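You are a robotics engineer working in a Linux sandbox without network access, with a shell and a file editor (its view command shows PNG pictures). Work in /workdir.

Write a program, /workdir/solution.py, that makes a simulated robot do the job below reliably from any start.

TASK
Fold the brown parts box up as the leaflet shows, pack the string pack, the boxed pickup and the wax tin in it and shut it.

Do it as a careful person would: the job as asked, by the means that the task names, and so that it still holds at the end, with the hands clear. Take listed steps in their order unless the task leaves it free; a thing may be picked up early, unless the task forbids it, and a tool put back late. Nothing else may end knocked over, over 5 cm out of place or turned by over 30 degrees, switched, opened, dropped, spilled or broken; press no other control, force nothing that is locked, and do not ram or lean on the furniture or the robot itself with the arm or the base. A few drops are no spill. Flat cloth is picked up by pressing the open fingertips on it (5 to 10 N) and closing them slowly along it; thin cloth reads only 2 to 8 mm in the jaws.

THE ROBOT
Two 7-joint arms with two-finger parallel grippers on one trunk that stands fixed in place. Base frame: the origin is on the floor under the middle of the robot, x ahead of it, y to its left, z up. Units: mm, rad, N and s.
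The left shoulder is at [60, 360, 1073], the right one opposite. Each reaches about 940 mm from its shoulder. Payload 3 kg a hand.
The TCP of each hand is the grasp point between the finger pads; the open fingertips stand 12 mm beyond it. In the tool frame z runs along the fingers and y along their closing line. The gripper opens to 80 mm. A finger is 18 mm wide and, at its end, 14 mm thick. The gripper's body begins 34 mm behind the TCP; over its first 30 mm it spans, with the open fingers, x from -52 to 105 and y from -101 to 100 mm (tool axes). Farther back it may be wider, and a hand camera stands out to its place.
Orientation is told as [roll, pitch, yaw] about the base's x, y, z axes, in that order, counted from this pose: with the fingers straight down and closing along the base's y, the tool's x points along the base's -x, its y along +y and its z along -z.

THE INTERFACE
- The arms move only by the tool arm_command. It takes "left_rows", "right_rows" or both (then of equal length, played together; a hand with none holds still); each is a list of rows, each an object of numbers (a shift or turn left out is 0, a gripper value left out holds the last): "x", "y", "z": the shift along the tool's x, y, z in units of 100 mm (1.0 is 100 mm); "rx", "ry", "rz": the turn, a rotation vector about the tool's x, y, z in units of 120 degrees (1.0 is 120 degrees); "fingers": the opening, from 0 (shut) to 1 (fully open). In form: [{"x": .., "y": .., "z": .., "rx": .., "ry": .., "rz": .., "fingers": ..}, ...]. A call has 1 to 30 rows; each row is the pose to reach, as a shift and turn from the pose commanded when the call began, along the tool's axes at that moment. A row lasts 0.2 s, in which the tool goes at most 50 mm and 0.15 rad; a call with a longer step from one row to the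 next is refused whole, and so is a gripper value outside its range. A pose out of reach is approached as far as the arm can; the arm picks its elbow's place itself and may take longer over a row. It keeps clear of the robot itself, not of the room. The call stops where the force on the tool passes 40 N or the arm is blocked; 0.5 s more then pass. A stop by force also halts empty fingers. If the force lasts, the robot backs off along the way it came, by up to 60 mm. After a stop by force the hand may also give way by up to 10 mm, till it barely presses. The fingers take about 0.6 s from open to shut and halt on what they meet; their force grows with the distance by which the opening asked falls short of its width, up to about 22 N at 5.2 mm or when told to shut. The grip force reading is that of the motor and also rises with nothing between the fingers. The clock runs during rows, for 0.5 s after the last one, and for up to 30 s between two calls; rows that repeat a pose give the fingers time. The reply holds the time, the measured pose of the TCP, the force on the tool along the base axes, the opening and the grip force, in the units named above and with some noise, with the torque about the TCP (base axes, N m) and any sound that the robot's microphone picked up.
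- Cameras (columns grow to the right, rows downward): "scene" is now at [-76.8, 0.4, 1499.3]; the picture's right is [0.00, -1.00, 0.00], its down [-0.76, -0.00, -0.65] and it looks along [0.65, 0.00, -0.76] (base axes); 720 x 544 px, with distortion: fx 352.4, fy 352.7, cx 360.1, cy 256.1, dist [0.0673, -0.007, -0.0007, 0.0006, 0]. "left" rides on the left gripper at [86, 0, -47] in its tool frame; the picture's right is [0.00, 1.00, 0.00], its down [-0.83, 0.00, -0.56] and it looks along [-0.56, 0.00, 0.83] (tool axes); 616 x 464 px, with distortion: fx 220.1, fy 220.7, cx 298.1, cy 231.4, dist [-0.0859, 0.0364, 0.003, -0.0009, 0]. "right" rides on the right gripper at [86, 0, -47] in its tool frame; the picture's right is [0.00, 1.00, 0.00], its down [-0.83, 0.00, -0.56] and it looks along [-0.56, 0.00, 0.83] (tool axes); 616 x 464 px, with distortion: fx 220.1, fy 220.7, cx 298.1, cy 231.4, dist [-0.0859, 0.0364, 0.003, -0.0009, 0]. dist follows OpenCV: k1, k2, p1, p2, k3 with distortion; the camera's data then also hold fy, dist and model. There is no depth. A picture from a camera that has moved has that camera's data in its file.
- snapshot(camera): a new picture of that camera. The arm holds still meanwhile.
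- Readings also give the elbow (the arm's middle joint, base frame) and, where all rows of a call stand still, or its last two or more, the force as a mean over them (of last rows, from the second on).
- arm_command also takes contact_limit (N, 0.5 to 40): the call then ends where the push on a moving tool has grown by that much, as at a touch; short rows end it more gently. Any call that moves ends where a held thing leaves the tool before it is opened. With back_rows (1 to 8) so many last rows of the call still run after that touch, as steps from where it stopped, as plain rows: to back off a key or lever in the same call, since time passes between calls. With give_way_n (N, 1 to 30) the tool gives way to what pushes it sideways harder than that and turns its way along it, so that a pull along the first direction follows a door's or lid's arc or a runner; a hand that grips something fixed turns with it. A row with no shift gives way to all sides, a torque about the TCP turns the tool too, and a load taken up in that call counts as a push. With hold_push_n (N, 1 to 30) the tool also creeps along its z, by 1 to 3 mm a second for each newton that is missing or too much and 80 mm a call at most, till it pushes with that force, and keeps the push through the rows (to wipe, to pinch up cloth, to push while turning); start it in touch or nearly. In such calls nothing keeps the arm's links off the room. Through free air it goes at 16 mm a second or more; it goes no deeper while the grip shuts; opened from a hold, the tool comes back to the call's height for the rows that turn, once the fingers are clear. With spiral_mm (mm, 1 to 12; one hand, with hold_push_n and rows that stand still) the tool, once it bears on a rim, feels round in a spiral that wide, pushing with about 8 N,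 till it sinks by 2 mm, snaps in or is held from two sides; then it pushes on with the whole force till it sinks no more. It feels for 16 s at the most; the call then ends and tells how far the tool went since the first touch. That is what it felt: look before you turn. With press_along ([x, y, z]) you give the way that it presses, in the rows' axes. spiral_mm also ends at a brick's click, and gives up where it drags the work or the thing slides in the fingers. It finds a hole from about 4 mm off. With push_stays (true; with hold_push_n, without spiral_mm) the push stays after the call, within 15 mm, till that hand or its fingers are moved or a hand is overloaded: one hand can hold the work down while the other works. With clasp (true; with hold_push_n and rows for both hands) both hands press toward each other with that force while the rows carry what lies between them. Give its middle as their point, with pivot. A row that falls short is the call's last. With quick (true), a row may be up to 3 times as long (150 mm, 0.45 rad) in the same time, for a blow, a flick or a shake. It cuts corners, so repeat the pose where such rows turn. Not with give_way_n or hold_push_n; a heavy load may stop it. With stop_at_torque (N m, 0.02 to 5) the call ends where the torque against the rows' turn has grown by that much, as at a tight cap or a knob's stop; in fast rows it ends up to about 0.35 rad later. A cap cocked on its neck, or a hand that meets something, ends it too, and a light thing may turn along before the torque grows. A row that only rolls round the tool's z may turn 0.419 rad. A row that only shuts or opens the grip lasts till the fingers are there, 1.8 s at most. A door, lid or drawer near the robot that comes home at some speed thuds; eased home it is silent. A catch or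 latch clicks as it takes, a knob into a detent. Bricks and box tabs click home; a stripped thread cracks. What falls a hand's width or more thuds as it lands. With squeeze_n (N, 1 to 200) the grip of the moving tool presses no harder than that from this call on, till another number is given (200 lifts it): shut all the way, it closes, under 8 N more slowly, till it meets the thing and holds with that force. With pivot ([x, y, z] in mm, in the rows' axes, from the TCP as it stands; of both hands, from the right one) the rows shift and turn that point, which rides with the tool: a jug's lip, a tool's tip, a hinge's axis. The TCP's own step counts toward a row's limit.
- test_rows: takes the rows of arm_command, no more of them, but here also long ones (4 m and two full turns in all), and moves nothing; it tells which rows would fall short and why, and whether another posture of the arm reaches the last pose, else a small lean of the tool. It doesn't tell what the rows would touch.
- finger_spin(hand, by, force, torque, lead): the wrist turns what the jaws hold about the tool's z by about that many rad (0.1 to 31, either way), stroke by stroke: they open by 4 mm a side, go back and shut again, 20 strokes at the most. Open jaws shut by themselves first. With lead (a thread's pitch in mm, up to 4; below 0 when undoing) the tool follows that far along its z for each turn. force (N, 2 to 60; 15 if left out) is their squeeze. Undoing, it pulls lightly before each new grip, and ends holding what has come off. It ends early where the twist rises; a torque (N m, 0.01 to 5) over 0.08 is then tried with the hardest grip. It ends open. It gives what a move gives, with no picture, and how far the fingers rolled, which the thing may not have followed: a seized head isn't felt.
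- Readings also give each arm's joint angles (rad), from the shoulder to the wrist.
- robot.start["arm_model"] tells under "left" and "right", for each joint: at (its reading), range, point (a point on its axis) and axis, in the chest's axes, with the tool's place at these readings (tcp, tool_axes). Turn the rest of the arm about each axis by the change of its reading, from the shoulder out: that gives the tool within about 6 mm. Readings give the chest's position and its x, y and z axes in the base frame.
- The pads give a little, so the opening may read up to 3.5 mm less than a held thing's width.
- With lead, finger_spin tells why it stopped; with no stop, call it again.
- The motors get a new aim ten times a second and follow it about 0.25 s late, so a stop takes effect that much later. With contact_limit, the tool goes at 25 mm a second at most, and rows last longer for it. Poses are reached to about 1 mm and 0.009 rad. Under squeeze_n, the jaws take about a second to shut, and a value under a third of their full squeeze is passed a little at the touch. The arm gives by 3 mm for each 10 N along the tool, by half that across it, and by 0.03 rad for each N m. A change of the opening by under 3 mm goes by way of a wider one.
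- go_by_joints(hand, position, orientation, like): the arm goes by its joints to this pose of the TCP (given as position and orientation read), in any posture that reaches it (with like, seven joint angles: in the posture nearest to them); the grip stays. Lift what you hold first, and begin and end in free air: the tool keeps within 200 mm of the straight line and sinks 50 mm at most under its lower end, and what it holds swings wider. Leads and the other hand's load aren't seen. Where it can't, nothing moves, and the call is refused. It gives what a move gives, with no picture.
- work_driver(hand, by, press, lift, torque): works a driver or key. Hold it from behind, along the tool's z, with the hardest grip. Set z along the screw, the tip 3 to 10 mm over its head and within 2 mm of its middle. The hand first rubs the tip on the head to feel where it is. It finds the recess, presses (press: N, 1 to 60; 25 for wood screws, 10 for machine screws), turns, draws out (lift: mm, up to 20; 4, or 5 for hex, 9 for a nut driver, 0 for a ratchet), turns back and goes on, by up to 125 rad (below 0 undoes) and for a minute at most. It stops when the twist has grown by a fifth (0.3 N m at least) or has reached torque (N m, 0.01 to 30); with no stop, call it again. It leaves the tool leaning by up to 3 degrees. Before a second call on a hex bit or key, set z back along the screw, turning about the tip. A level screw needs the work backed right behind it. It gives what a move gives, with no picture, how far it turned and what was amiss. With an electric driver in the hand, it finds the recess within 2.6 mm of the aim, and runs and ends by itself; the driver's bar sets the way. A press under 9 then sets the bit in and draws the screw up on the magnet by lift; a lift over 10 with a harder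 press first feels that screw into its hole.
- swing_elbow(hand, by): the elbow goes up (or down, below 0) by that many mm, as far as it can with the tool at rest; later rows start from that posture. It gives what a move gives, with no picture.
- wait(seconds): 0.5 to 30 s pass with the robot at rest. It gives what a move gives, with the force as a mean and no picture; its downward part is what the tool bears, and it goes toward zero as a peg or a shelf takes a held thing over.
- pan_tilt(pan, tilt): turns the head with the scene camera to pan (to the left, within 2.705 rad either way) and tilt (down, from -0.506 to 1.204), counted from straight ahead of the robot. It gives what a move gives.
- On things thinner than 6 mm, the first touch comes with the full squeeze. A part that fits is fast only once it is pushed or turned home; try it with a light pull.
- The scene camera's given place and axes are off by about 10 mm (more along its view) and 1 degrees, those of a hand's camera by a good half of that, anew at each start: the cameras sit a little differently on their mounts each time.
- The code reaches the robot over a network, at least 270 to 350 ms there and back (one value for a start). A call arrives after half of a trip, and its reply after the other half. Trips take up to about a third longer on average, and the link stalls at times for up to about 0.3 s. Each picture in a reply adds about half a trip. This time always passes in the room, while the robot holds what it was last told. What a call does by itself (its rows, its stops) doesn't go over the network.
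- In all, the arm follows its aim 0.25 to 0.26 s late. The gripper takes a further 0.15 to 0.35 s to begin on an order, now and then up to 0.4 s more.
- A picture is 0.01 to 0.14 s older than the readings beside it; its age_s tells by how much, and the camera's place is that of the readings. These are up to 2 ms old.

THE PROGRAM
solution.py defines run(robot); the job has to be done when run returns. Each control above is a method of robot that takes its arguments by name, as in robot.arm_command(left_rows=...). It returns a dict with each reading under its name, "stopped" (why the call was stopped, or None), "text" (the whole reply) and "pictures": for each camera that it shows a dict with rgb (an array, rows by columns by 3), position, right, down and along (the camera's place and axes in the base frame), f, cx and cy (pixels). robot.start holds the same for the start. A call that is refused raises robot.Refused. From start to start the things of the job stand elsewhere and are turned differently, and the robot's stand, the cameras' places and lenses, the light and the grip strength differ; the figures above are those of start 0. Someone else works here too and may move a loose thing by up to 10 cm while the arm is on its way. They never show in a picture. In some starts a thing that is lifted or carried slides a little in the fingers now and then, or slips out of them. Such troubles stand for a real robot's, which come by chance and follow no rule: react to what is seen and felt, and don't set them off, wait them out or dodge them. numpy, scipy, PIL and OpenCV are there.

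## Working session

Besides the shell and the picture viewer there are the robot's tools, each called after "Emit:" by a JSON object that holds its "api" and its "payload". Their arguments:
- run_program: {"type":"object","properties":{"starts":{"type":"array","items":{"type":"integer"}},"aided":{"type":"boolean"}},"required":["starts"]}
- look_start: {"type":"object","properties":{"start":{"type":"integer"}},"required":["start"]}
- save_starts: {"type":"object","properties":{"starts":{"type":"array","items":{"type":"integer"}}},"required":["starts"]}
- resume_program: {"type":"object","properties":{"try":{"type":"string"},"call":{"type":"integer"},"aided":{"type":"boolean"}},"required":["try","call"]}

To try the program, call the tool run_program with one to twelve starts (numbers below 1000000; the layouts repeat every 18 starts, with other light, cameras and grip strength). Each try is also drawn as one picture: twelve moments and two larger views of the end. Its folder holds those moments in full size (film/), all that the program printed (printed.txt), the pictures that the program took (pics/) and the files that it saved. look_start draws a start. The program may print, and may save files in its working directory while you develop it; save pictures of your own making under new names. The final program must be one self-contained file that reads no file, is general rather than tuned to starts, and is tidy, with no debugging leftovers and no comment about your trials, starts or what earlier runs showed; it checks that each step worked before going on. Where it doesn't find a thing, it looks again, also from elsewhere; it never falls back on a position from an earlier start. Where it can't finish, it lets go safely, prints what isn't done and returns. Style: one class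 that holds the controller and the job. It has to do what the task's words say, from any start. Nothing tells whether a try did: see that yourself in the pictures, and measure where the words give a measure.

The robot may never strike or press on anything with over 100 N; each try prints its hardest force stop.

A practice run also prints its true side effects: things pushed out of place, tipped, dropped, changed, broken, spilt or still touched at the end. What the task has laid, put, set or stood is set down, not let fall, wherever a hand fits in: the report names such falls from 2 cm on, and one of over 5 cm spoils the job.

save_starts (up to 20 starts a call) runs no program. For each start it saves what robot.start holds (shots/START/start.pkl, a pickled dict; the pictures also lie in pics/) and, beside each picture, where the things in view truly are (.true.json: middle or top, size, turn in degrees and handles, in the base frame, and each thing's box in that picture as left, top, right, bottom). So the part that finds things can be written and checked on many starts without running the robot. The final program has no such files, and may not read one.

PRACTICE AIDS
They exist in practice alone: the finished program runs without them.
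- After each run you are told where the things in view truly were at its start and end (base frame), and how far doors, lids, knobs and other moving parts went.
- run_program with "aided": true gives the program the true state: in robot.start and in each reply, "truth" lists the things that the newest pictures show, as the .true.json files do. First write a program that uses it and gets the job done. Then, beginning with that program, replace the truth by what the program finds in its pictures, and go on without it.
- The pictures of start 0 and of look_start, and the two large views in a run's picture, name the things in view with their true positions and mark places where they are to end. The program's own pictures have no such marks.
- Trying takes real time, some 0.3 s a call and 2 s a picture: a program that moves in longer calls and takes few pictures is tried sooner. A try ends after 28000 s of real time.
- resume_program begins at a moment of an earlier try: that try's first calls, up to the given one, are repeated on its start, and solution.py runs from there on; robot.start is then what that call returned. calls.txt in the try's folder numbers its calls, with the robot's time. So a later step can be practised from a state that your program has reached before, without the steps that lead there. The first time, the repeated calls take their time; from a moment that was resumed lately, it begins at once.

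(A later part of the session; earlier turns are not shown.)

```bash
cd /workdir && ls && ls runs | tail -15
```

```text
dev
pics
runs
shots
solution.py
src
start0
071_start1007
072_start1007
073_start1007
074_start1007
075_start29
076_start2000
076_start2001
076_start2002
076_start2003
076_start2004
076_start2005
076_start2006
076_start2007
076_start2008
076_start2009
```

```bash
cd /workdir && cat src/p0_head.py src/p1_motion.py src/p9_job.py
```

```text
"""Folds the brown parts box, packs three things into it and shuts it.

Points are given in the box frame unless said otherwise: origin on the table under the middle of the
box floor, u across the blank (away from the robot), v along it towards the lid, z up; mm and degrees.
A hand's attitude is (yaw, lean towards u, lean towards v); its point is the middle of its fingertips.
"""
from contextlib import suppress
from itertools import combinations, product

import cv2
import numpy as np
from scipy.spatial import ConvexHull, cKDTree
from scipy.spatial.transform import Rotation


def vec(*values):
    return np.array(values, float)


def sin(angle):
    return np.sin(np.radians(angle))


def cos(angle):
    return np.cos(np.radians(angle))


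def turn(rotation_vector):
    return cv2.Rodrigues(np.radians(np.asarray(rotation_vector, float)))[0]


def wrap(angle, middle=0.0, period=360.0):
    return (angle - middle + period / 2) % period - period / 2 + middle


def mirrored(half):
    return half + [(-u, v) for u, v in reversed(half)]


UP = vec(0, 0, 1)
ACROSS = vec(1, 0, 0)
ALONG = vec(0, 1, 0)
HANDS = {'left': 1, 'right': -1}
SIDES = {'near': -1, 'far': 1}
FINGERS_DOWN = np.diag([-1.0, 1.0, -1.0])
TIP = 12.4            # fingertips beyond the TCP
FINGER_WIDE = 8.5     # half the width of a fingertip
FINGER_THICK = 13.5
PALM = 46.0           # underside of the gripper's body behind the fingertips
# Corners of the underside of the gripper's body, from the fingertips along the tool's axes.
BODY = vec(*[(x, y * side, -PALM) for x, y in ((-52, 25), (-31, 101), (31, 101), (105, 25)) for side in (-1, 1)])
CARD = 3.0            # thickness
BENCH_HEIGHT = 740.0  # first guess, refined by sight and touch
CELL = 2.5            # grid of the table maps
FIXED = {('box', key): 1e-3 for key in ('x', 'y', 'yaw')}  # keeps the box in place during a fit

# Panel: parent, direction from its crease to its free edge, place of the crease that way, flat outline.
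# The floor can rock on its back edge till the back wall lies on the table.
PANELS = {
    'floor': ('table', ALONG, 71.8, mirrored([(81.5, -71.7), (81.5, 71.8)])),
    'front wall': ('floor', -ALONG, 71.7, mirrored([(83, -71.7), (83, -120.5)])),
    'wall top': ('front wall', -ALONG, 120.5, mirrored([(83, -120.5), (83, -127.4)])),
    'inner wall': ('wall top', -ALONG, 127.4, mirrored([(79, -127.4), (76, -174)])),
    'back wall': ('floor', ALONG, 71.8, mirrored([(83, 71.8), (83, 120.7)])),
    'lid': ('back wall', ALONG, 120.7, mirrored([(78.5, 120.7), (78.5, 253.5)])),
    'flap': ('lid', ALONG, 253.5, mirrored([(73, 253.5), (60.5, 294)])),
}
for _side, _sign in SIDES.items():
    for _name, _parent, _way, _crease, _outline in (
            ('side', 'floor', _sign * ACROSS, 81.5, [(81.5, -68.3), (131, -68.3), (131, 68.3), (81.5, 68.3)]),
            ('front ear', _side + ' side', -ALONG, 68.3,
             [(84.5, -68.3), (84.5, -127.5), (119, -127.5), (129, -107), (129, -68.3)]),
            ('back ear', _side + ' side', ALONG, 68.3,
             [(84.5, 68.3), (84.5, 125.5), (119, 125.5), (129, 105), (129, 68.3)]),
            ('wing', 'lid', _sign * ACROSS, 77, [(77, 126), (88, 130), (103, 145), (118, 172), (118, 232), (77, 247)]),
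            ('tab', 'inner wall', -ALONG, 174, [(26, -174), (28, -177), (61, -177), (63, -174)])):
        PANELS[f'{_side} {_name}'] = (_parent, _way, _crease, [(_sign * u, v) for u, v in _outline])

# Item: length, width, height.
ITEMS = {'string pack': (92, 54, 17), 'boxed pickup': (80, 46, 21), 'wax tin': (50, 50, 19)}
# Item in the box: its turn, where it is set down, where it ends.
BERTHS = {'string pack': (90, (-20, 6), (-43, 6)), 'boxed pickup': (0, (30, 13), (30, 40)),
          'wax tin': (-55, (28, -21), (28, -21))}
# Ways in which an item can come to lie when it falls: pitch about its width, roll about its length.
STANCES = ([(pitch, 0) for pitch in (0, -20, 20, -45, 45, -65, 65, 90)]
           + [(0, roll) for roll in (1, -25, 25, -55, 55, 90)])
STEEP = 35  # beyond this roll an item is not gripped but tipped over


def is_round(item):
    return ITEMS[item][0] == ITEMS[item][1]


def tool_axes(attitude):
    yaw, towards_u, towards_v = attitude
    return turn([-towards_v, towards_u, 0]) @ turn(yaw * UP) @ FINGERS_DOWN


def attitude_of(axes, hand):
    back = -axes[:, 2]
    level = max(np.hypot(*back[:2]), 1e-9)
    lean = np.degrees(np.arctan2(level, back[2])) * back[:2] / level
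    upright = turn([-lean[1], lean[0], 0]).T @ axes @ FINGERS_DOWN
    return vec(wrap(np.degrees(np.arctan2(upright[1, 0], upright[0, 0])), -60 * HANDS[hand]), *lean)


def corner(attitude, way, opening=0):
    """Offset from the middle of the fingertips to their part that lies farthest along `way`."""
    x, y, _ = tool_axes(attitude).T
    return (x * FINGER_WIDE * np.clip(20 * x @ way, -1, 1)
            + y * (FINGER_THICK + opening / 2) * np.clip(20 * y @ way, -1, 1))


def intrusion(points, position, axes, opening):
    """How deep the worst of some base-frame points lies in a hand or its jaws; below 0 if all are clear."""
    x, y, z = ((points - position) @ axes).T
    y, back = np.abs(y), TIP - z
    parts = ((32 - np.abs(x), 101 - y, back - PALM), (x + 52, 105 - x, 28 - y, back - PALM),
             (FINGER_WIDE - np.abs(x), opening / 2 + FINGER_THICK + back / 4 - y, back))
    return max(np.min(part, 0).max() for part in parts)


def tray_tilt(state):
    return max(0, min(state['rocked'], state['back wall']))


class BoxPacker:
    def __init__(self, robot):
        self.robot = robot
        self.arms = robot.start['arm_model']
        self.reply = robot.start
        self.clicks = 0
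        self.rolled_before = False
        self.failed_grips = []
        self.overview = None
        self.table_points = []
        self.packed = set()
        self.fallen = {}
        self.aim = {}
        self.bench_colour = {}
        self.state = {'table': BENCH_HEIGHT, 'rocked': 0.0, 'edge bias': 0.0}
        self.state.update({panel: 0.0 for panel in PANELS})
        self.state.update({(camera, i): 0.0 for camera in (*HANDS, 'scene') for i in range(6)})
        self.state.update(dict.fromkeys(product(('box', *ITEMS), ('x', 'y', 'z', 'yaw', 'pitch', 'roll')), 0.0))
        for hand in HANDS:
            self.sync(hand)

    # ---------------------------------------------------------------- frames and readings

    def frame(self, thing='box', state=None):
        """Origin and axes of a thing in the base frame."""
        state = state or self.state
        origin = vec(state[thing, 'x'], state[thing, 'y'], state['table'] + state[thing, 'z'])
        return origin, turn(state[thing, 'yaw'] * UP)

    def to_box(self, base_points):
        origin, axes = self.frame()
        return (base_points - origin) @ axes

    def pose(self, point, attitude):
        """TCP position and axes in the base frame."""
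        origin, axes = self.frame()
        tool = axes @ tool_axes(attitude)
        return origin + axes @ point - TIP * tool[:, 2], tool

    def measured(self, hand):
        axes = Rotation.from_euler('xyz', self.reply[hand + '_orientation']).as_matrix() @ FINGERS_DOWN
        return vec(*self.reply[hand + '_position']), axes

    def tip(self, hand):
        position, axes = self.measured(hand)
        return self.to_box(position + TIP * axes[:, 2])

    def aimed_tip(self, hand):
        position, axes = self.aim[hand]
        return self.to_box(position + TIP * axes[:, 2])

    def attitude(self, hand):
        return attitude_of(self.frame()[1].T @ self.aim[hand][1], hand)

    def force(self, hand):
        return self.frame()[1].T @ self.reply[hand + '_contact_force']

    def opening(self, hand):
        return self.reply[hand + '_grip_width']

    def hand_poses(self):
        return [(*self.measured(hand), self.opening(hand)) for hand in HANDS]

    def sync(self, hand):
        """Takes the aim from the readings, allowing for what the arm gives under load."""
        position, axes = self.measured(hand)
        load = axes.T @ self.reply[hand + '_contact_force']
        self.aim[hand] = position - axes @ (load * [0.15, 0.15, 0.3]), axes

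    # ---------------------------------------------------------------- arm model

    def forward(self, hand, joints):
        arm = self.arms[hand]
        rotation, shift = np.array(self.reply['chest axes']).T, vec(*self.reply['chest position'])
        points, axes = [], []
        for axis, point, change in zip(np.array(arm['axis']), np.array(arm['point']), joints - arm['at']):
            points.append(rotation @ point + shift)
            axes.append(rotation @ axis)
            joint = turn(np.degrees(change) * axis)
            shift = shift + rotation @ (point - joint @ point)
            rotation = rotation @ joint
        position = rotation @ arm['tcp'] + shift
        jacobian = np.r_[np.cross(axes, position - points).T / 300, np.transpose(axes)]
        return position, rotation @ np.transpose(arm['tool_axes']), jacobian

    def inverse(self, hand, position, axes, elbow=0.4):
        """Joint angles for a pose with the elbow held outwards, and whether they reach it with ease."""
        joints = vec(0, 0.3, elbow, 2.1, 0, 0.8, 0)
        begin, begin_axes, _ = self.forward(hand, joints)
        first, last = attitude_of(begin_axes, hand), attitude_of(axes, hand)
        for part in np.minimum(np.arange(20) / 10, 1):
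            now, now_axes, jacobian = self.forward(hand, joints)
            jacobian[:, 2] = 0
            twist = Rotation.from_matrix(tool_axes(first + (last - first) * part) @ now_axes.T).as_rotvec()
            error = np.r_[(begin + (position - begin) * part - now) / 300, twist]
            joints += jacobian.T @ np.linalg.solve(jacobian @ jacobian.T + 1e-3 * np.eye(6), error)
        return joints, np.linalg.norm(error) < 0.005 and self.joint_room(hand, joints) > 0.09 and joints[3] > 0.7

    def can_reach(self, hand, point, attitude):
        return self.inverse(hand, *self.pose(point, attitude))[1]

    def joint_room(self, hand, joints):
        low, high = np.transpose(self.arms[hand]['range'])
        return np.minimum(joints - low, high - joints).min()

    def settle_elbow(self, hand, elbow):
        position, axes = self.aim[hand]
        joints, fine = self.inverse(hand, position, axes, elbow)
        if not fine or np.abs(joints - self.reply[hand + '_joint angles']).max() < 0.3:
            return
        orientation = Rotation.from_matrix(axes @ FINGERS_DOWN).as_euler('xyz')
        try:
            self.reply = self.robot.go_by_joints(hand=hand, position=position.tolist(),
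                                                 orientation=orientation.tolist(), like=joints.tolist())
        except self.robot.Refused:
            return
        if self.reply['stopped']:
            self.sync(hand)
            raise RuntimeError(self.reply['stopped'])

    # ---------------------------------------------------------------- moves

    def play(self, hand, poses, press_along=None, hard=False, **options):
        """Sends [(position, axes, opening), ...]. Returns whether a touch ended it early.

        The robot's own stop by force is a trouble, unless the work is hard and may well set it off.
        """
        while poses:
            rows = self.rows(hand, poses[:30])
            count = len(rows)
            if press_along is not None:
                options['press_along'] = (self.aim[hand][1].T @ self.frame()[1] @ press_along).tolist()
            self.reply = self.robot.arm_command(**{f'{hand}_rows': rows}, **options)
            stopped, text = self.reply['stopped'] or '', self.reply['text']
            self.clicks += sum(line.count('click') for line in text.splitlines() if 'heard' in line)
            short = 'out of reach' in text
            self.aim[hand] = poses[count - 1][:2]
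            if stopped or short or 'hold_push_n' in options:
                self.sync(hand)
            if 'held thing left' in stopped:
                count = int(np.argmin([np.linalg.norm(pose[0] - self.aim[hand][0]) for pose in poses[:count]]))
            elif 'changed by as much' in stopped or hard and 'passed its limit' in stopped:
                return True
            elif stopped or short:
                raise RuntimeError(stopped or 'a pose is out of reach')
            poses = poses[count:]
        return False

    def rows(self, hand, poses):
        start, start_axes = self.aim[hand]
        rows = []
        for position, axes, opening in poses:
            twist = Rotation.from_matrix(start_axes.T @ axes).as_rotvec(degrees=True)
            if np.linalg.norm(twist) > 115:
                break
            values = np.r_[start_axes.T @ (position - start) / 100, twist / 120]
            rows.append(dict(zip(('x', 'y', 'z', 'rx', 'ry', 'rz'), values.tolist())))
            if opening is not None:
                rows[-1]['fingers'] = float(np.clip(opening / 80, 0, 1))
        return rows

    def move(self, hand, *waypoints, grip=None, step=45, rest=0, **options):
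        """Moves through waypoints: each a point or (point, attitude) or (point, attitude, opening)."""
        point, attitude, poses = self.aimed_tip(hand), self.attitude(hand), []
        for waypoint in waypoints:
            waypoint = waypoint if isinstance(waypoint, tuple) else (waypoint,)
            shift = waypoint[0] - point
            swing = waypoint[1] - attitude if len(waypoint) > 1 else 0 * attitude
            new_grip = waypoint[2] if len(waypoint) > 2 else grip
            grip = new_grip if grip is None else grip
            angle = abs(swing[0]) + np.linalg.norm(swing[1:])
            count = max(1, int(np.ceil(max(np.linalg.norm(shift) / step, angle / 8))))
            for part in np.arange(1, count + 1) / count:
                opening = None if grip is None else grip + (new_grip - grip) * part
                poses.append((*self.pose(point + shift * part, attitude + swing * part), opening))
            point, attitude, grip = point + shift, attitude + swing, new_grip
        return self.play(hand, poses + poses[-1:] * rest, **options)

    def move_both(self, left, right):
        """Moves both hands in step through waypoints that lie close together."""
        left, right = ([(*self.pose(*waypoint[:2]), None) for waypoint in path] for path in (left, right))
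        self.play('left', left, right_rows=self.rows('right', right))
        self.aim['right'] = right[-1][:2]

    def shift(self, hand, by, **options):
        return self.move(hand, self.aimed_tip(hand) + by, **options)

    def stay(self, hand, rows, **options):
        return self.shift(hand, 0 * UP, rest=rows, **options)

    def move_exactly(self, hand, point, attitude=None, **options):
        """Moves, then takes out the error that the arm was left with."""
        attitude = self.attitude(hand) if attitude is None else attitude
        if self.move(hand, (point, attitude), rest=1, **options):
            raise RuntimeError('something is in the way')
        self.aim[hand] = self.measured(hand)
        self.move(hand, (point, attitude), rest=1)

    def hover(self, hand, point, attitude, height=110, grip=0, elbow=0.4):
        """Goes up, then across to above a point."""
        rise = height - self.aimed_tip(hand)[2]
        if rise > 2:
            self.shift(hand, rise * UP)
        self.move(hand, (vec(point[0], point[1], height), attitude), grip=grip, rest=1)
        self.settle_elbow(hand, elbow)
        self.aim[hand] = self.measured(hand)

    def reach(self, hand, point, attitude, **options):
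        """Goes over a point and feels its way down to it."""
        self.hover(hand, point, attitude, **options)
        self.move_exactly(hand, point, contact_limit=8, step=5)

    def parking_spot(self, hand):
        return self.to_box(vec(450, 400 * HANDS[hand], self.state['table'] + 200))

    def park(self, hand, yaw=None, grip=0):
        """Takes a hand out to its own side, where it can turn freely."""
        spot = self.parking_spot(hand)
        self.shift(hand, max(0, 120 - self.aimed_tip(hand)[2]) * UP)
        halfway = (spot + self.aimed_tip(hand)) / 2
        self.move(hand, halfway, (spot, (self.attitude(hand)[0] if yaw is None else yaw, 0, 0)), grip=grip)
        self.settle_elbow(hand, 0.4)

    def touch(self, hand, lowest, force=3):
        """Lowers the hand till it meets something, and tells where."""
        point = self.aimed_tip(hand)
        if not self.move(hand, vec(point[0], point[1], lowest), contact_limit=force, step=2):
            raise RuntimeError('nothing was felt under the fingers')
        return self.tip(hand)

    def unwind(self, hand):
        """Frees an arm that has run into its stops: shoulder and elbow lift the hand, then it takes a new posture."""
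        joints, poses = vec(*self.reply[hand + '_joint angles']), []
        self.aim[hand] = self.forward(hand, joints)[:2]
        for _ in range(int(230 - self.tip(hand)[2]) // 10):
            change = np.linalg.pinv(self.forward(hand, joints)[2][:3, :4]) @ UP * 10 / 300
            joints[:4] += change * min(1, 0.12 / np.abs(change).sum())
            poses.append((*self.forward(hand, joints)[:2], None))
        with suppress(RuntimeError):
            self.play(hand, poses)
        if self.tip(hand)[2] > 130:
            self.aim[hand] = self.pose(self.parking_spot(hand), (0, 0, 0))
            self.settle_elbow(hand, 0.4)
        self.sync(hand)

    def let_go(self, hand):
        self.sync(hand)
        if self.opening(hand) > 0.5 and self.reply[hand + '_gripper_force'] > 4:
            self.stay(hand, 5, grip=self.opening(hand) + 10, squeeze_n=200)
        self.shift(hand, 15 * UP, step=5)

    # ---------------------------------------------------------------- the job

    def clear_hands(self):
        """Takes both hands up and out to their sides, the higher one first unless the other is in its way."""
        def is_out(hand):
            return self.measured(hand)[0][1] * HANDS[hand] > 385 and self.tip(hand)[2] > 150

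        held_up = set()
        for hand in sorted(HANDS, key=lambda hand: -self.tip(hand)[2]) * 3:
            try:
                if not is_out(hand):
                    if hand in held_up or self.joint_room(hand, self.reply[hand + '_joint angles']) < 0.08:
                        self.unwind(hand)
                    self.let_go(hand)
                    self.park(hand)
            except (RuntimeError, self.robot.Refused) as trouble:
                held_up.add(hand)
                print(f'The {hand} hand is held up: {trouble}')
        if not all(map(is_out, HANDS)):
            raise RuntimeError('the hands do not get clear')

    def attempt(self, step, tries=6):
        """Does a step; after a trouble it lets go, looks how things stand now and tries again."""
        held_up_at = []
        for number in range(tries):
            try:
                if number:
                    self.clear_hands()
                    if step != self.survey:
                        self.inspect_box()
                    if step in self.folding_steps():
                        self.make_room(held_up_at)
                step()
                self.clear_hands()
                self.mark(step.__name__)  #DEV
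                return True
            except (RuntimeError, self.robot.Refused) as trouble:
                self.trouble(trouble)  #DEV
                held_up_at = self.hand_poses()
                print(f'{step.__name__.replace("_", " ")}: {trouble}')
        return False

    def folding_steps(self):
        return [self.fold_near_side, self.square_up, self.fold_far_side, self.fold_front_ears, self.fold_back_ears,
                self.raise_front_wall, self.lock_front_wall, self.raise_back_wall, self.fold_near_wing,
                self.fold_far_wing, self.crease_flap, self.set_tray_down]

    def steps(self):
        return [self.survey, *self.folding_steps(), self.pack_string_pack, self.pack_boxed_pickup,
                self.pack_wax_tin, self.shut]

    def do_job(self):
        steps = self.steps()
        while steps and self.attempt(steps[0]):
            steps.pop(0)
        if not steps:
            print('The box is folded, packed and shut.')
            return
        print('Not done:', ', '.join(step.__name__.replace('_', ' ') for step in steps))
        try:
            self.clear_hands()
        except (RuntimeError, self.robot.Refused) as trouble:
            print('The hands could not be taken clear:', trouble)


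def run(robot):
    BoxPacker(robot).do_job()
```

```bash
cd /workdir && cat src/p3_fold.py
```

```text
    # ---------------------------------------------------------------- ways of working the card

    def approach(self, hand, point, attitude, **options):
        """Goes over a point of the box, looks whether the box is still there, and goes down."""
        for _ in range(3):
            self.hover(hand, point, attitude, **options)
            self.look(hand)
            if np.linalg.norm((self.aimed_tip(hand) - point)[:2]) < 8:
                break
        self.move(hand, (vec(point[0], point[1], max(point[2], 75)), attitude))
        self.move_exactly(hand, point, contact_limit=8, step=5)

    def hold(self, hand, u, v, attitude, force=25, **options):
        """Presses the blank onto the table and keeps it so."""
        self.approach(hand, vec(u, v, 14), attitude, **options)
        self.press_down(hand, force)

    def press_down(self, hand, force):
        self.touch(hand, -3, 4)
        self.stay(hand, 6, hold_push_n=force, push_stays=True, press_along=-UP)

    def hinge(self, panel, place):
        """For a panel whose parent lies flat: a point of its crease, the way it folds, and its depth."""
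        _, way, crease, outline = PANELS[panel]
        depth = max(way[:2] @ point for point in outline) - crease
        return way * crease + np.abs(np.cross(way, UP)) * place, -way, depth

    def lift_edge(self, hand, panel, place, attitude, **options):
        """Gets a flat panel off the table: a fingertip pushes on its cut edge and swings it up briskly."""
        hinge, inward, depth = self.hinge(panel, place)
        start = hinge - inward * (depth + 5) - corner(attitude, inward - UP)
        for attempt in range(5):
            self.hover(hand, start, attitude, **options)
            self.look(hand, {panel: self.state[panel]})
            if self.state[panel] > 20:
                return
            self.move(hand, (start + 40 * UP, attitude))
            self.move_exactly(hand, start + 6 * UP, contact_limit=6, step=5)
            # Beyond the table's edge the fingertip would sink and push on the table instead.
            if not self.move(hand, start - 2 * UP, contact_limit=2, step=1.2) or attempt % 2:
                self.move_exactly(hand, start + 1.2 * UP)
            self.stay(hand, 9, hold_push_n=12 + attempt, press_along=inward)
            self.log('push', hand)  #DEV
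            pressed, radius = self.aimed_tip(hand), depth - 3
            self.move(hand, *[pressed + radius * (inward * (1 - cos(a)) + UP * sin(a)) for a in range(13, 79, 13)])
            self.log('arc', hand)  #DEV
            self.shift(hand, 3 * UP - inward * (0.8 * radius + 8), step=12)
            self.state[panel] = 35
        raise RuntimeError(f'the {panel} does not come off the table')

    def crease(self, hand, panel, place, attitude, end_attitude, angle, strokes=1, dwell=8):
        """Slips a fingertip under a lifted panel and bends it far over, as card springs back by a third."""
        hinge, inward, depth = self.hinge(panel, place)
        attitude, end_attitude, radius = vec(*attitude), vec(*end_attitude), 26

        def pushing(a):
            leaning = attitude + (end_attitude - attitude) * np.clip((a - 90) / 30, 0, 1)
            r = radius + (37 - radius) * np.clip((a - 90) / 60, 0, 1)
            point = hinge - inward * (r * cos(a) + 1.5 * sin(a)) + UP * (1.5 + r * sin(a) - 1.5 * cos(a))
            return point - corner(leaning, inward - UP), leaning

        foot = hinge - corner(attitude, inward - UP)
        start = foot - inward * (depth + 3)
        self.move(hand, (start + 55 * UP, attitude))
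        self.move_exactly(hand, start + 4 * UP, contact_limit=8, step=5)
        raising = [foot - inward * (depth * cos(a) + 1.5 * sin(a)) + UP * max(4, depth * (sin(a) - 1) + radius)
                   for a in range(30, 91, 15)]
        self.move(hand, *raising, step=6)
        for _ in range(strokes):
            self.move(hand, *map(pushing, np.linspace(90, angle, 8)), step=6, rest=dwell)
            self.log('fold', hand)  #DEV
            self.move(hand, *map(pushing, np.linspace(angle, 70, 7)), step=12)
        self.move(hand, (hinge - 40 * inward + 70 * UP, attitude), step=15)

    def fold_flat_panel(self, hand, panel, lift, press, angle, least, elbow=0.4, height=110, **options):
        """Lifts and creases a panel till it stands at `least` degrees by itself.

        `lift` and `press` give the place along the crease and the hand's attitudes for these two parts.
        """
        self.lift_edge(hand, panel, *lift, elbow=elbow, height=height)
        hinge = self.hinge(panel, press[0])[0]
        for _ in range(3):
            self.crease(hand, panel, *press, angle, **options)
            self.move(hand, (hinge + 120 * UP, press[1]))
            self.look(hand, {panel: 0.66 * min(angle, 160) - 14})
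            if self.state[panel] >= least:
                return
        raise RuntimeError(f'the {panel} does not stay up')

    # ---------------------------------------------------------------- the leaflet's steps

    def fold_near_side(self):
        """The arm with more room folds, since a wrist close to its own shoulder may flip over; the other holds."""
        def room(hand):
            position, axes = self.pose(vec(-100, 0, 0), (0, 0, 20 * HANDS[hand]))
            return np.linalg.norm((position - 250 * axes[:, 2] - self.arms[hand]['point'][0])[:2])

        holder, folder = sorted(HANDS, key=room)
        out = HANDS[holder]
        for lean in (20, 16, 12, 8, 4):
            u, v, attitude = 74 - 1.2 * lean, (60 - lean) * out, (0, lean, 18 * out)
            if self.can_reach(holder, vec(u + 10, v, -10), attitude):
                break
        self.hold(holder, u, v, attitude)
        self.fold_flat_panel(folder, 'near side', (35 * out, (0, 0, -12 * out)),
                             (-35 * out, (0, 0, -18 * out), (0, -10, -20 * out)),
                             angle=150, least=65, strokes=2, dwell=4)

    def fold_far_side(self):
        self.park('left', -180)
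        self.hold('right', -42, -20, (0, 0, -18))
        self.fold_flat_panel('left', 'far side', (-15, (-180, 0, 12)), (35, (-180, 0, 18), (-180, 10, 20)),
                             angle=150, least=65, strokes=2, dwell=4)

    def obstacles(self, views, grid):
        """A table map of what is not bare table: things on it, its edges and what lies beyond them."""
        maps = []
        for view in views:
            colour = self.sample(view, cv2.GaussianBlur(view['colour'], (0, 0), 1.2), grid)
            slope = np.hypot(*np.gradient(colour[..., 2]))
            busy = ((slope > 0.04) | (np.abs(colour[..., :2]).max(-1) > 0.1)).astype(np.float32)
            busy[cv2.dilate(self.cover('box', view, self.state, grid), np.ones((9, 9), np.uint8)) > 0] = 0
            maps.append(np.where(np.isnan(slope), 1, busy))
        return np.min(maps, 0).astype(np.float32)

    def choose_workplace(self, views):
        """The place and turn for the blank where both arms work well and the table around it is free."""
        origin, yaw = self.frame()[0], self.state['box', 'yaw']
        middle, reach, size = vec(520, 25), 300, 400
        busy = self.obstacles(views, self.grid(middle, reach + size))
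        patch = self.grid(vec(0, 0), size)
        places = self.grid(middle, reach)
        best = (np.inf,)
        for new_yaw in range(-8, 21, 4):
            u, v, _ = np.moveaxis(patch @ turn(new_yaw * UP), -1, 0)
            blank = (np.abs(u) < np.interp(v, (-205, -200, -135, -128, 125, 240, 255, 320, 325),
                                           (-1, 80, 80, 131, 131, 120, 75, 60, -1)))
            fingers = (u > 0) & (u < 172) & (v > -130) & (v < 330)
            near_fingers = (u < 0) & (u > -150) & (v > -60) & (v < 230)
            room = (blank + 0.3 * fingers + 0.05 * near_fingers).astype(np.float32)
            cost = cv2.matchTemplate(busy, room, cv2.TM_CCORR) / 40 + ((new_yaw - 4) / 8) ** 2
            cost += ((places[..., 0] - middle[0]) / 90) ** 2 + ((places[..., 1] - middle[1]) / 35) ** 2
            cell = np.unravel_index(np.argmin(cost), cost.shape)
            best = min(best, (cost[cell], *places[cell][:2], new_yaw))
        return vec(*best[1:3], origin[2]), best[3] - yaw

    def square_up(self):
        """Takes the blank by its raised side and slides it in front of the robot."""
        views = [self.picture('scene'), self.view_from('right', vec(540, 0), 330, lean=25)]
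        self.look('right', {'near side': 80})
        grip = vec(-82, 20, 22)
        self.approach('right', grip - 2 * ACROSS, (90, 0, 0), grip=40)
        place, swing = self.choose_workplace(views)
        self.log(f'workplace {place} {swing + self.state["box", "yaw"]:.0f}')  #DEV
        self.stay('right', 5, grip=0)
        if not 0.5 < self.opening('right') < 6:
            raise RuntimeError('the near side is not between the fingers')
        self.move('right', (self.to_box(place) + turn(swing * UP) @ grip, (90 + swing, 0, 0)), step=15)
        self.stay('right', 3, grip=40)
        self.state.update({('box', 'x'): place[0], ('box', 'y'): place[1]})
        self.state['box', 'yaw'] += swing
        self.hover('right', (0, 0), (90, 0, 0), 150, grip=80)
        self.look('right', {'near side': 80})
        if np.linalg.norm(self.to_box(place)) > 20:
            raise RuntimeError('the blank did not come along')

    def fold_ear(self, hand, side, end):
        """Sweeps an ear inwards, low down and with the hand turning along so that it pushes squarely."""
        hinge = vec(81.5 * side, 68.3 * end, 14)

        def behind(angle, gap=0, rise=0):
            along, normal = vec(-side * sin(angle), end * cos(angle), 0), vec(side * cos(angle), end * sin(angle), 0)
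            lean = 5 * np.clip((90 - angle) / 45, 0, 1) * normal[:2]
            return (hinge + along * (41 - angle / 48) + normal * (10 + gap) + rise * UP,
                    vec(-end * (angle if side < 0 else 180 - angle), *lean))

        self.reach(hand, *behind(0, 24))
        self.move(hand, *map(behind, np.linspace(0, 145, 20)), step=12, rest=4)
        self.log('ear', hand)  #DEV
        self.move(hand, *map(behind, (128, 110, 92, 75)), behind(72, 3, 55), step=15)

    def pinch_back_ear(self, side):
        """Squeezes a back ear against its side, so that it stays square and cannot catch the back wall."""
        self.reach('left', vec(75 * side, 102, 12), (-90, 0, 0), grip=47)
        self.move('left', vec(75 * side, 40, 12), step=10)
        self.log('sweep', 'left')  #DEV
        self.move('left', (vec(71 * side, 40, 12), (-90, 0, 0), 27), (vec(76.5 * side, 40, 12), (-90, 0, 0), 13),
                  grip=47, step=1.4, rest=6)
        self.log('pinch', 'left')  #DEV
        self.move('left', vec(75 * side, 40, 12), grip=47, rest=3)
        self.move('left', vec(75 * side, 92, 12), vec(75 * side, 92, 70), step=15)

    def check_ears(self, hand, end, angle):
        ears = {f'{side} {end} ear': angle for side in SIDES}
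        self.hover(hand, (0, 20 * HANDS[hand]), (-90 * HANDS[hand], 0, 0), grip=80)
        self.look(hand, {**ears, 'near side': 80, 'far side': 80})
        if min(self.state[ear] for ear in ears) < 50:
            raise RuntimeError(f'a {end} ear still stands out')

    def fold_front_ears(self):
        self.hold('left', 0, 180, (-90, 0, 5), force=15, grip=80)
        for side in SIDES.values():
            self.fold_ear('right', side, -1)
        self.check_ears('right', 'front', 76)

    def fold_back_ears(self):
        self.hold('right', 0, -155, (90, 0, -5), force=20, grip=80)
        for side in SIDES.values():
            self.fold_ear('left', side, 1)
            self.pinch_back_ear(side)
        self.check_ears('left', 'back', 92)

    def on_inner_wall(self, front, inner, radius):
        """A point on the inner wall's outer face, for the angles of the front wall and of the bend above it."""
        return vec(0, -71.7 - 55.7 * cos(front) - radius * cos(front + inner) - 1.5 * sin(front + inner),
                   1.5 + 55.7 * sin(front) + radius * sin(front + inner) - 1.5 * cos(front + inner))

    def raise_front_wall(self):
        self.park('right', 90)
        self.hold('left', 0, 35, (-90, -4, 0))
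        self.log('hold', 'left')  #DEV
        self.lift_edge('right', 'inner wall', 0, (90, -5, 0))
        attitude = (90, 0, -10)
        edge = corner(attitude, ALONG - UP)
        self.move('right', (vec(0, -186, 50), attitude))
        self.move_exactly('right', vec(0, -186, 8), contact_limit=8, step=5)
        path = [vec(0, -167, 9), vec(0, -141, 7), self.on_inner_wall(8, 72, 8)]
        path += [self.on_inner_wall(angle, 62, 10) for angle in range(15, 86, 10)]
        self.move('right', *(path - edge), step=7, rest=3)
        self.log('front', 'right')  #DEV
        path = [self.on_inner_wall(60, 50, 10), self.on_inner_wall(35, 50, 10), vec(0, -150, 50), vec(0, -150, 110)]
        self.move('right', *(path - edge), step=12)
        self.look('right', {'front wall': 37, 'inner wall': 35})
        if self.state['front wall'] < 20:
            raise RuntimeError('the front wall did not come up')

    def straddling(self, front, angle, lean, outer):
        """The waypoint with one finger on the inner wall, `angle` below level, and the other at v = outer."""
        inner = self.on_inner_wall(front, 180 - front + angle, 30) + vec(0, 6.9, -5) * max(0, sin(angle))
        opening = (inner[1] - outer) / cos(lean)
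        return inner - vec(0, cos(lean), sin(lean)) * opening / 2, vec(0, 0, -lean), opening

    def roll_inner_wall(self):
        """Rolls the inner wall over the ears between the open fingers."""
        hand, attitude, self.clicks = 'right', (0, 0, -35), 0
        self.hold('left', 0, 170, (-90, 0, 8), force=17, grip=80)
        if self.rolled_before:
            path = [vec(0, -77.7 - 40 * cos(a), 1.5 + 40 * sin(a)) + 30 * vec(0, cos(35), sin(35))
                    for a in (45, 60, 80)]
            self.reach(hand, path[0] - 25 * ALONG, attitude, grip=60)
        else:
            path = [self.on_inner_wall(*at) - corner(attitude, ALONG, 40)
                    for at in ((30, 40, 35), (50, 40, 35), (70, 48, 37), (78, 60, 42))]
            self.reach(hand, path[0], attitude, grip=40)
        self.move(hand, *path, step=8, hard=True)
        self.log('F', hand)  #DEV
        for at in ((-20, 35), (-10, 35), (0, 30)):
            self.move(hand, self.straddling(80, *at, -86)[:2], grip=40, rest=2, hard=True)
            self.log(f'roll {at}', hand)  #DEV
        # A little sawing frees the wall from the tops of the ears.
        for _ in range(4):
            point = self.aimed_tip(hand) - 2 * UP
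            self.move(hand, *[point - 4 * ALONG, point + 4 * ALONG] * 5, point, step=4, hard=True)
            self.log('dither', hand)  #DEV
        self.let_go('left')
        for at in ((20, 20, -80), (40, 10, -78), (55, 5, -77), (70, 0, -76), (80, 0, -75), (90, 0, -74)):
            self.move(hand, self.straddling(87, *at), rest=3, hard=True)
            self.log(f'roll {at}', hand)  #DEV
        self.rolled_before = True

    def press_tabs_home(self):
        """Holds the tabs over their slots with a grip light enough to let them sink, and leans the palm on the wall."""
        hand = 'right'
        for squeeze in (5, 8, 4, 10, 5, 14):
            self.stay(hand, 4, grip=15, hard=True)
            self.move(hand, (vec(*self.aimed_tip(hand)[:2], 12), (0, 0, 0)), step=4, hard=True)
            self.stay(hand, 10, grip=0, squeeze_n=squeeze, hard=True)
            fine(self, 'pinch')  #DEV
            for push in (14, 23, 29, 29, 29):
                self.stay(hand, 10, hold_push_n=push, squeeze_n=min(squeeze, 6), hard=True)
                fine(self, f'squeeze {push}')  #DEV
                if self.clicks >= 2:
                    break
            self.stay(hand, 5, grip=14, squeeze_n=200, hard=True)
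            for push in (20, 28):
                self.stay(hand, 8, hold_push_n=push, hard=True)
            fine(self, 'open')  #DEV
            if self.clicks >= 2:
                break
        self.shift(hand, 14 * UP, grip=30, rest=3)

    def lock_front_wall(self):
        self.park('right', 0)
        if self.state['front wall'] < 80:
            self.roll_inner_wall()
        else:
            self.approach('right', vec(0, -68.3, 22), (0, 0, 0), grip=30)
        self.press_tabs_home()
        self.state.update({panel: 90.0 for panel in PANELS if panel.endswith(('side', 'front ear'))})
        self.state.update({'wall top': 88.0, 'inner wall': 92.0})
        self.hover('right', (0, -80), (0, 0, 0), 150, grip=80)
        self.look('right', {'front wall': 90})
        if self.state['front wall'] < 80 or self.clicks < 2:
            raise RuntimeError('the tabs are not in their slots')

    def on_front_wall(self, tilt, height=20.5):
        """The waypoint at which the fingers straddle the front wall of a tray that is tipped back."""
        point = vec(0, 71.8, 2.5) + turn(-tilt * ACROSS) @ vec(0, -140.1, height)
        return point, vec(0, 0, tilt)

    def look_at_tilt(self, hand):
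        self.look(hand, {key: self.state[key] for key in ('rocked', 'back wall')})
        return tray_tilt(self.state)

    def tip_tray(self, *tilts):
        """Takes the tray by its front wall, tips it about its back edge to each tilt in turn, and lets go."""
        self.hover('left', (0, -70), (0, 0, 0), 170, grip=30)
        tilt = self.look_at_tilt('left')
        self.move('left', self.on_front_wall(tilt, 80))
        self.move_exactly('left', *self.on_front_wall(tilt), contact_limit=8, step=5)
        self.stay('left', 8, grip=0, squeeze_n=9)
        self.log('pinched', 'left')  #DEV
        if not 4 < self.opening('left') < 16:
            self.stay('left', 4, grip=30, squeeze_n=200)
            raise RuntimeError('the front wall is not between the fingers')
        for begin, end in zip((tilt, *tilts), tilts):
            path = map(self.on_front_wall, np.linspace(begin, end, 2 + int(abs(end - begin) / 5)))
            self.move('left', *path, step=15, rest=10 if end > begin else 0)
            self.log('tipped', 'left')  #DEV
        self.stay('left', 4, grip=24, squeeze_n=200)

    def raise_back_wall(self):
        """Folds the tray over onto its back wall and leaves it leaning there, with the lid on the table."""
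        self.tip_tray(90, 33)
        self.move('left', self.on_front_wall(33, 80), step=10)
        self.state.update({'rocked': 90, 'back wall': 33})
        self.hover('left', (0, -70), (0, 0, 0), 230, grip=80)
        self.look_at_tilt('left')
        if self.state['back wall'] < 25:
            raise RuntimeError('the back wall did not stay up')

    def hold_lid(self, hand, u, v, attitude):
        """Presses the lid onto the table, by way of an arc in case the box has rocked forward."""
        arc = [vec(u, 71.8 + (v - 71.8) * cos(a), 14 + (v - 71.8) * sin(a)) for a in range(44, -1, -4)]
        self.hover(hand, arc[0], attitude, 170)
        self.look_at_tilt(hand)
        self.move(hand, *arc, step=12)
        self.press_down(hand, 25)
        self.log('held', hand)  #DEV
        self.state['rocked'] = 90

    def fold_near_wing(self):
        self.park('left', 0)
        self.hold_lid('left', 52, 236, (0, 25, 18))
        self.fold_flat_panel('right', 'near wing', (215, (0, 0, -12)), (215, (0, 0, -12), (0, -5, -12)),
                             angle=168, least=75, height=140)

    def fold_far_wing(self):
        self.park('left', -180)
        self.hold_lid('right', -45, 212, (0, -5, -18))
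        self.fold_flat_panel('left', 'far wing', (222, (-180, 0, 17)), (230, (-180, 0, 18), (-180, 8, 20)),
                             angle=168, least=75, elbow=0.75)

    def crease_flap(self):
        """Bends the flap only part of the way: its spring against the inner wall is what keeps the lid shut."""
        self.park('left', -90)
        self.hold_lid('right', 0, 134, (90, -4, 0))
        self.fold_flat_panel('left', 'flap', (0, (-90, -5, 0)), (0, (-90, 0, 0), (-90, 0, 0)),
                             angle=93, least=35, dwell=2)

    def set_tray_down(self):
        """Lowers the tray onto its floor and presses the front wall home once more."""
        self.park('left', 0)
        self.tip_tray(0)
        self.move('left', vec(0, -68.3, 12), step=4)
        self.touch('left', 2, 4)
        self.stay('left', 12, hold_push_n=30)
        self.log('palm', 'left')  #DEV
        self.let_go('left')
        self.state['rocked'] = 0
        self.hover('left', (0, -70), (0, 0, 0), 230, grip=80)
        if self.look_at_tilt('left') > 10:
            raise RuntimeError('the tray does not stay on its floor')
        self.state['rocked'] = 0
```

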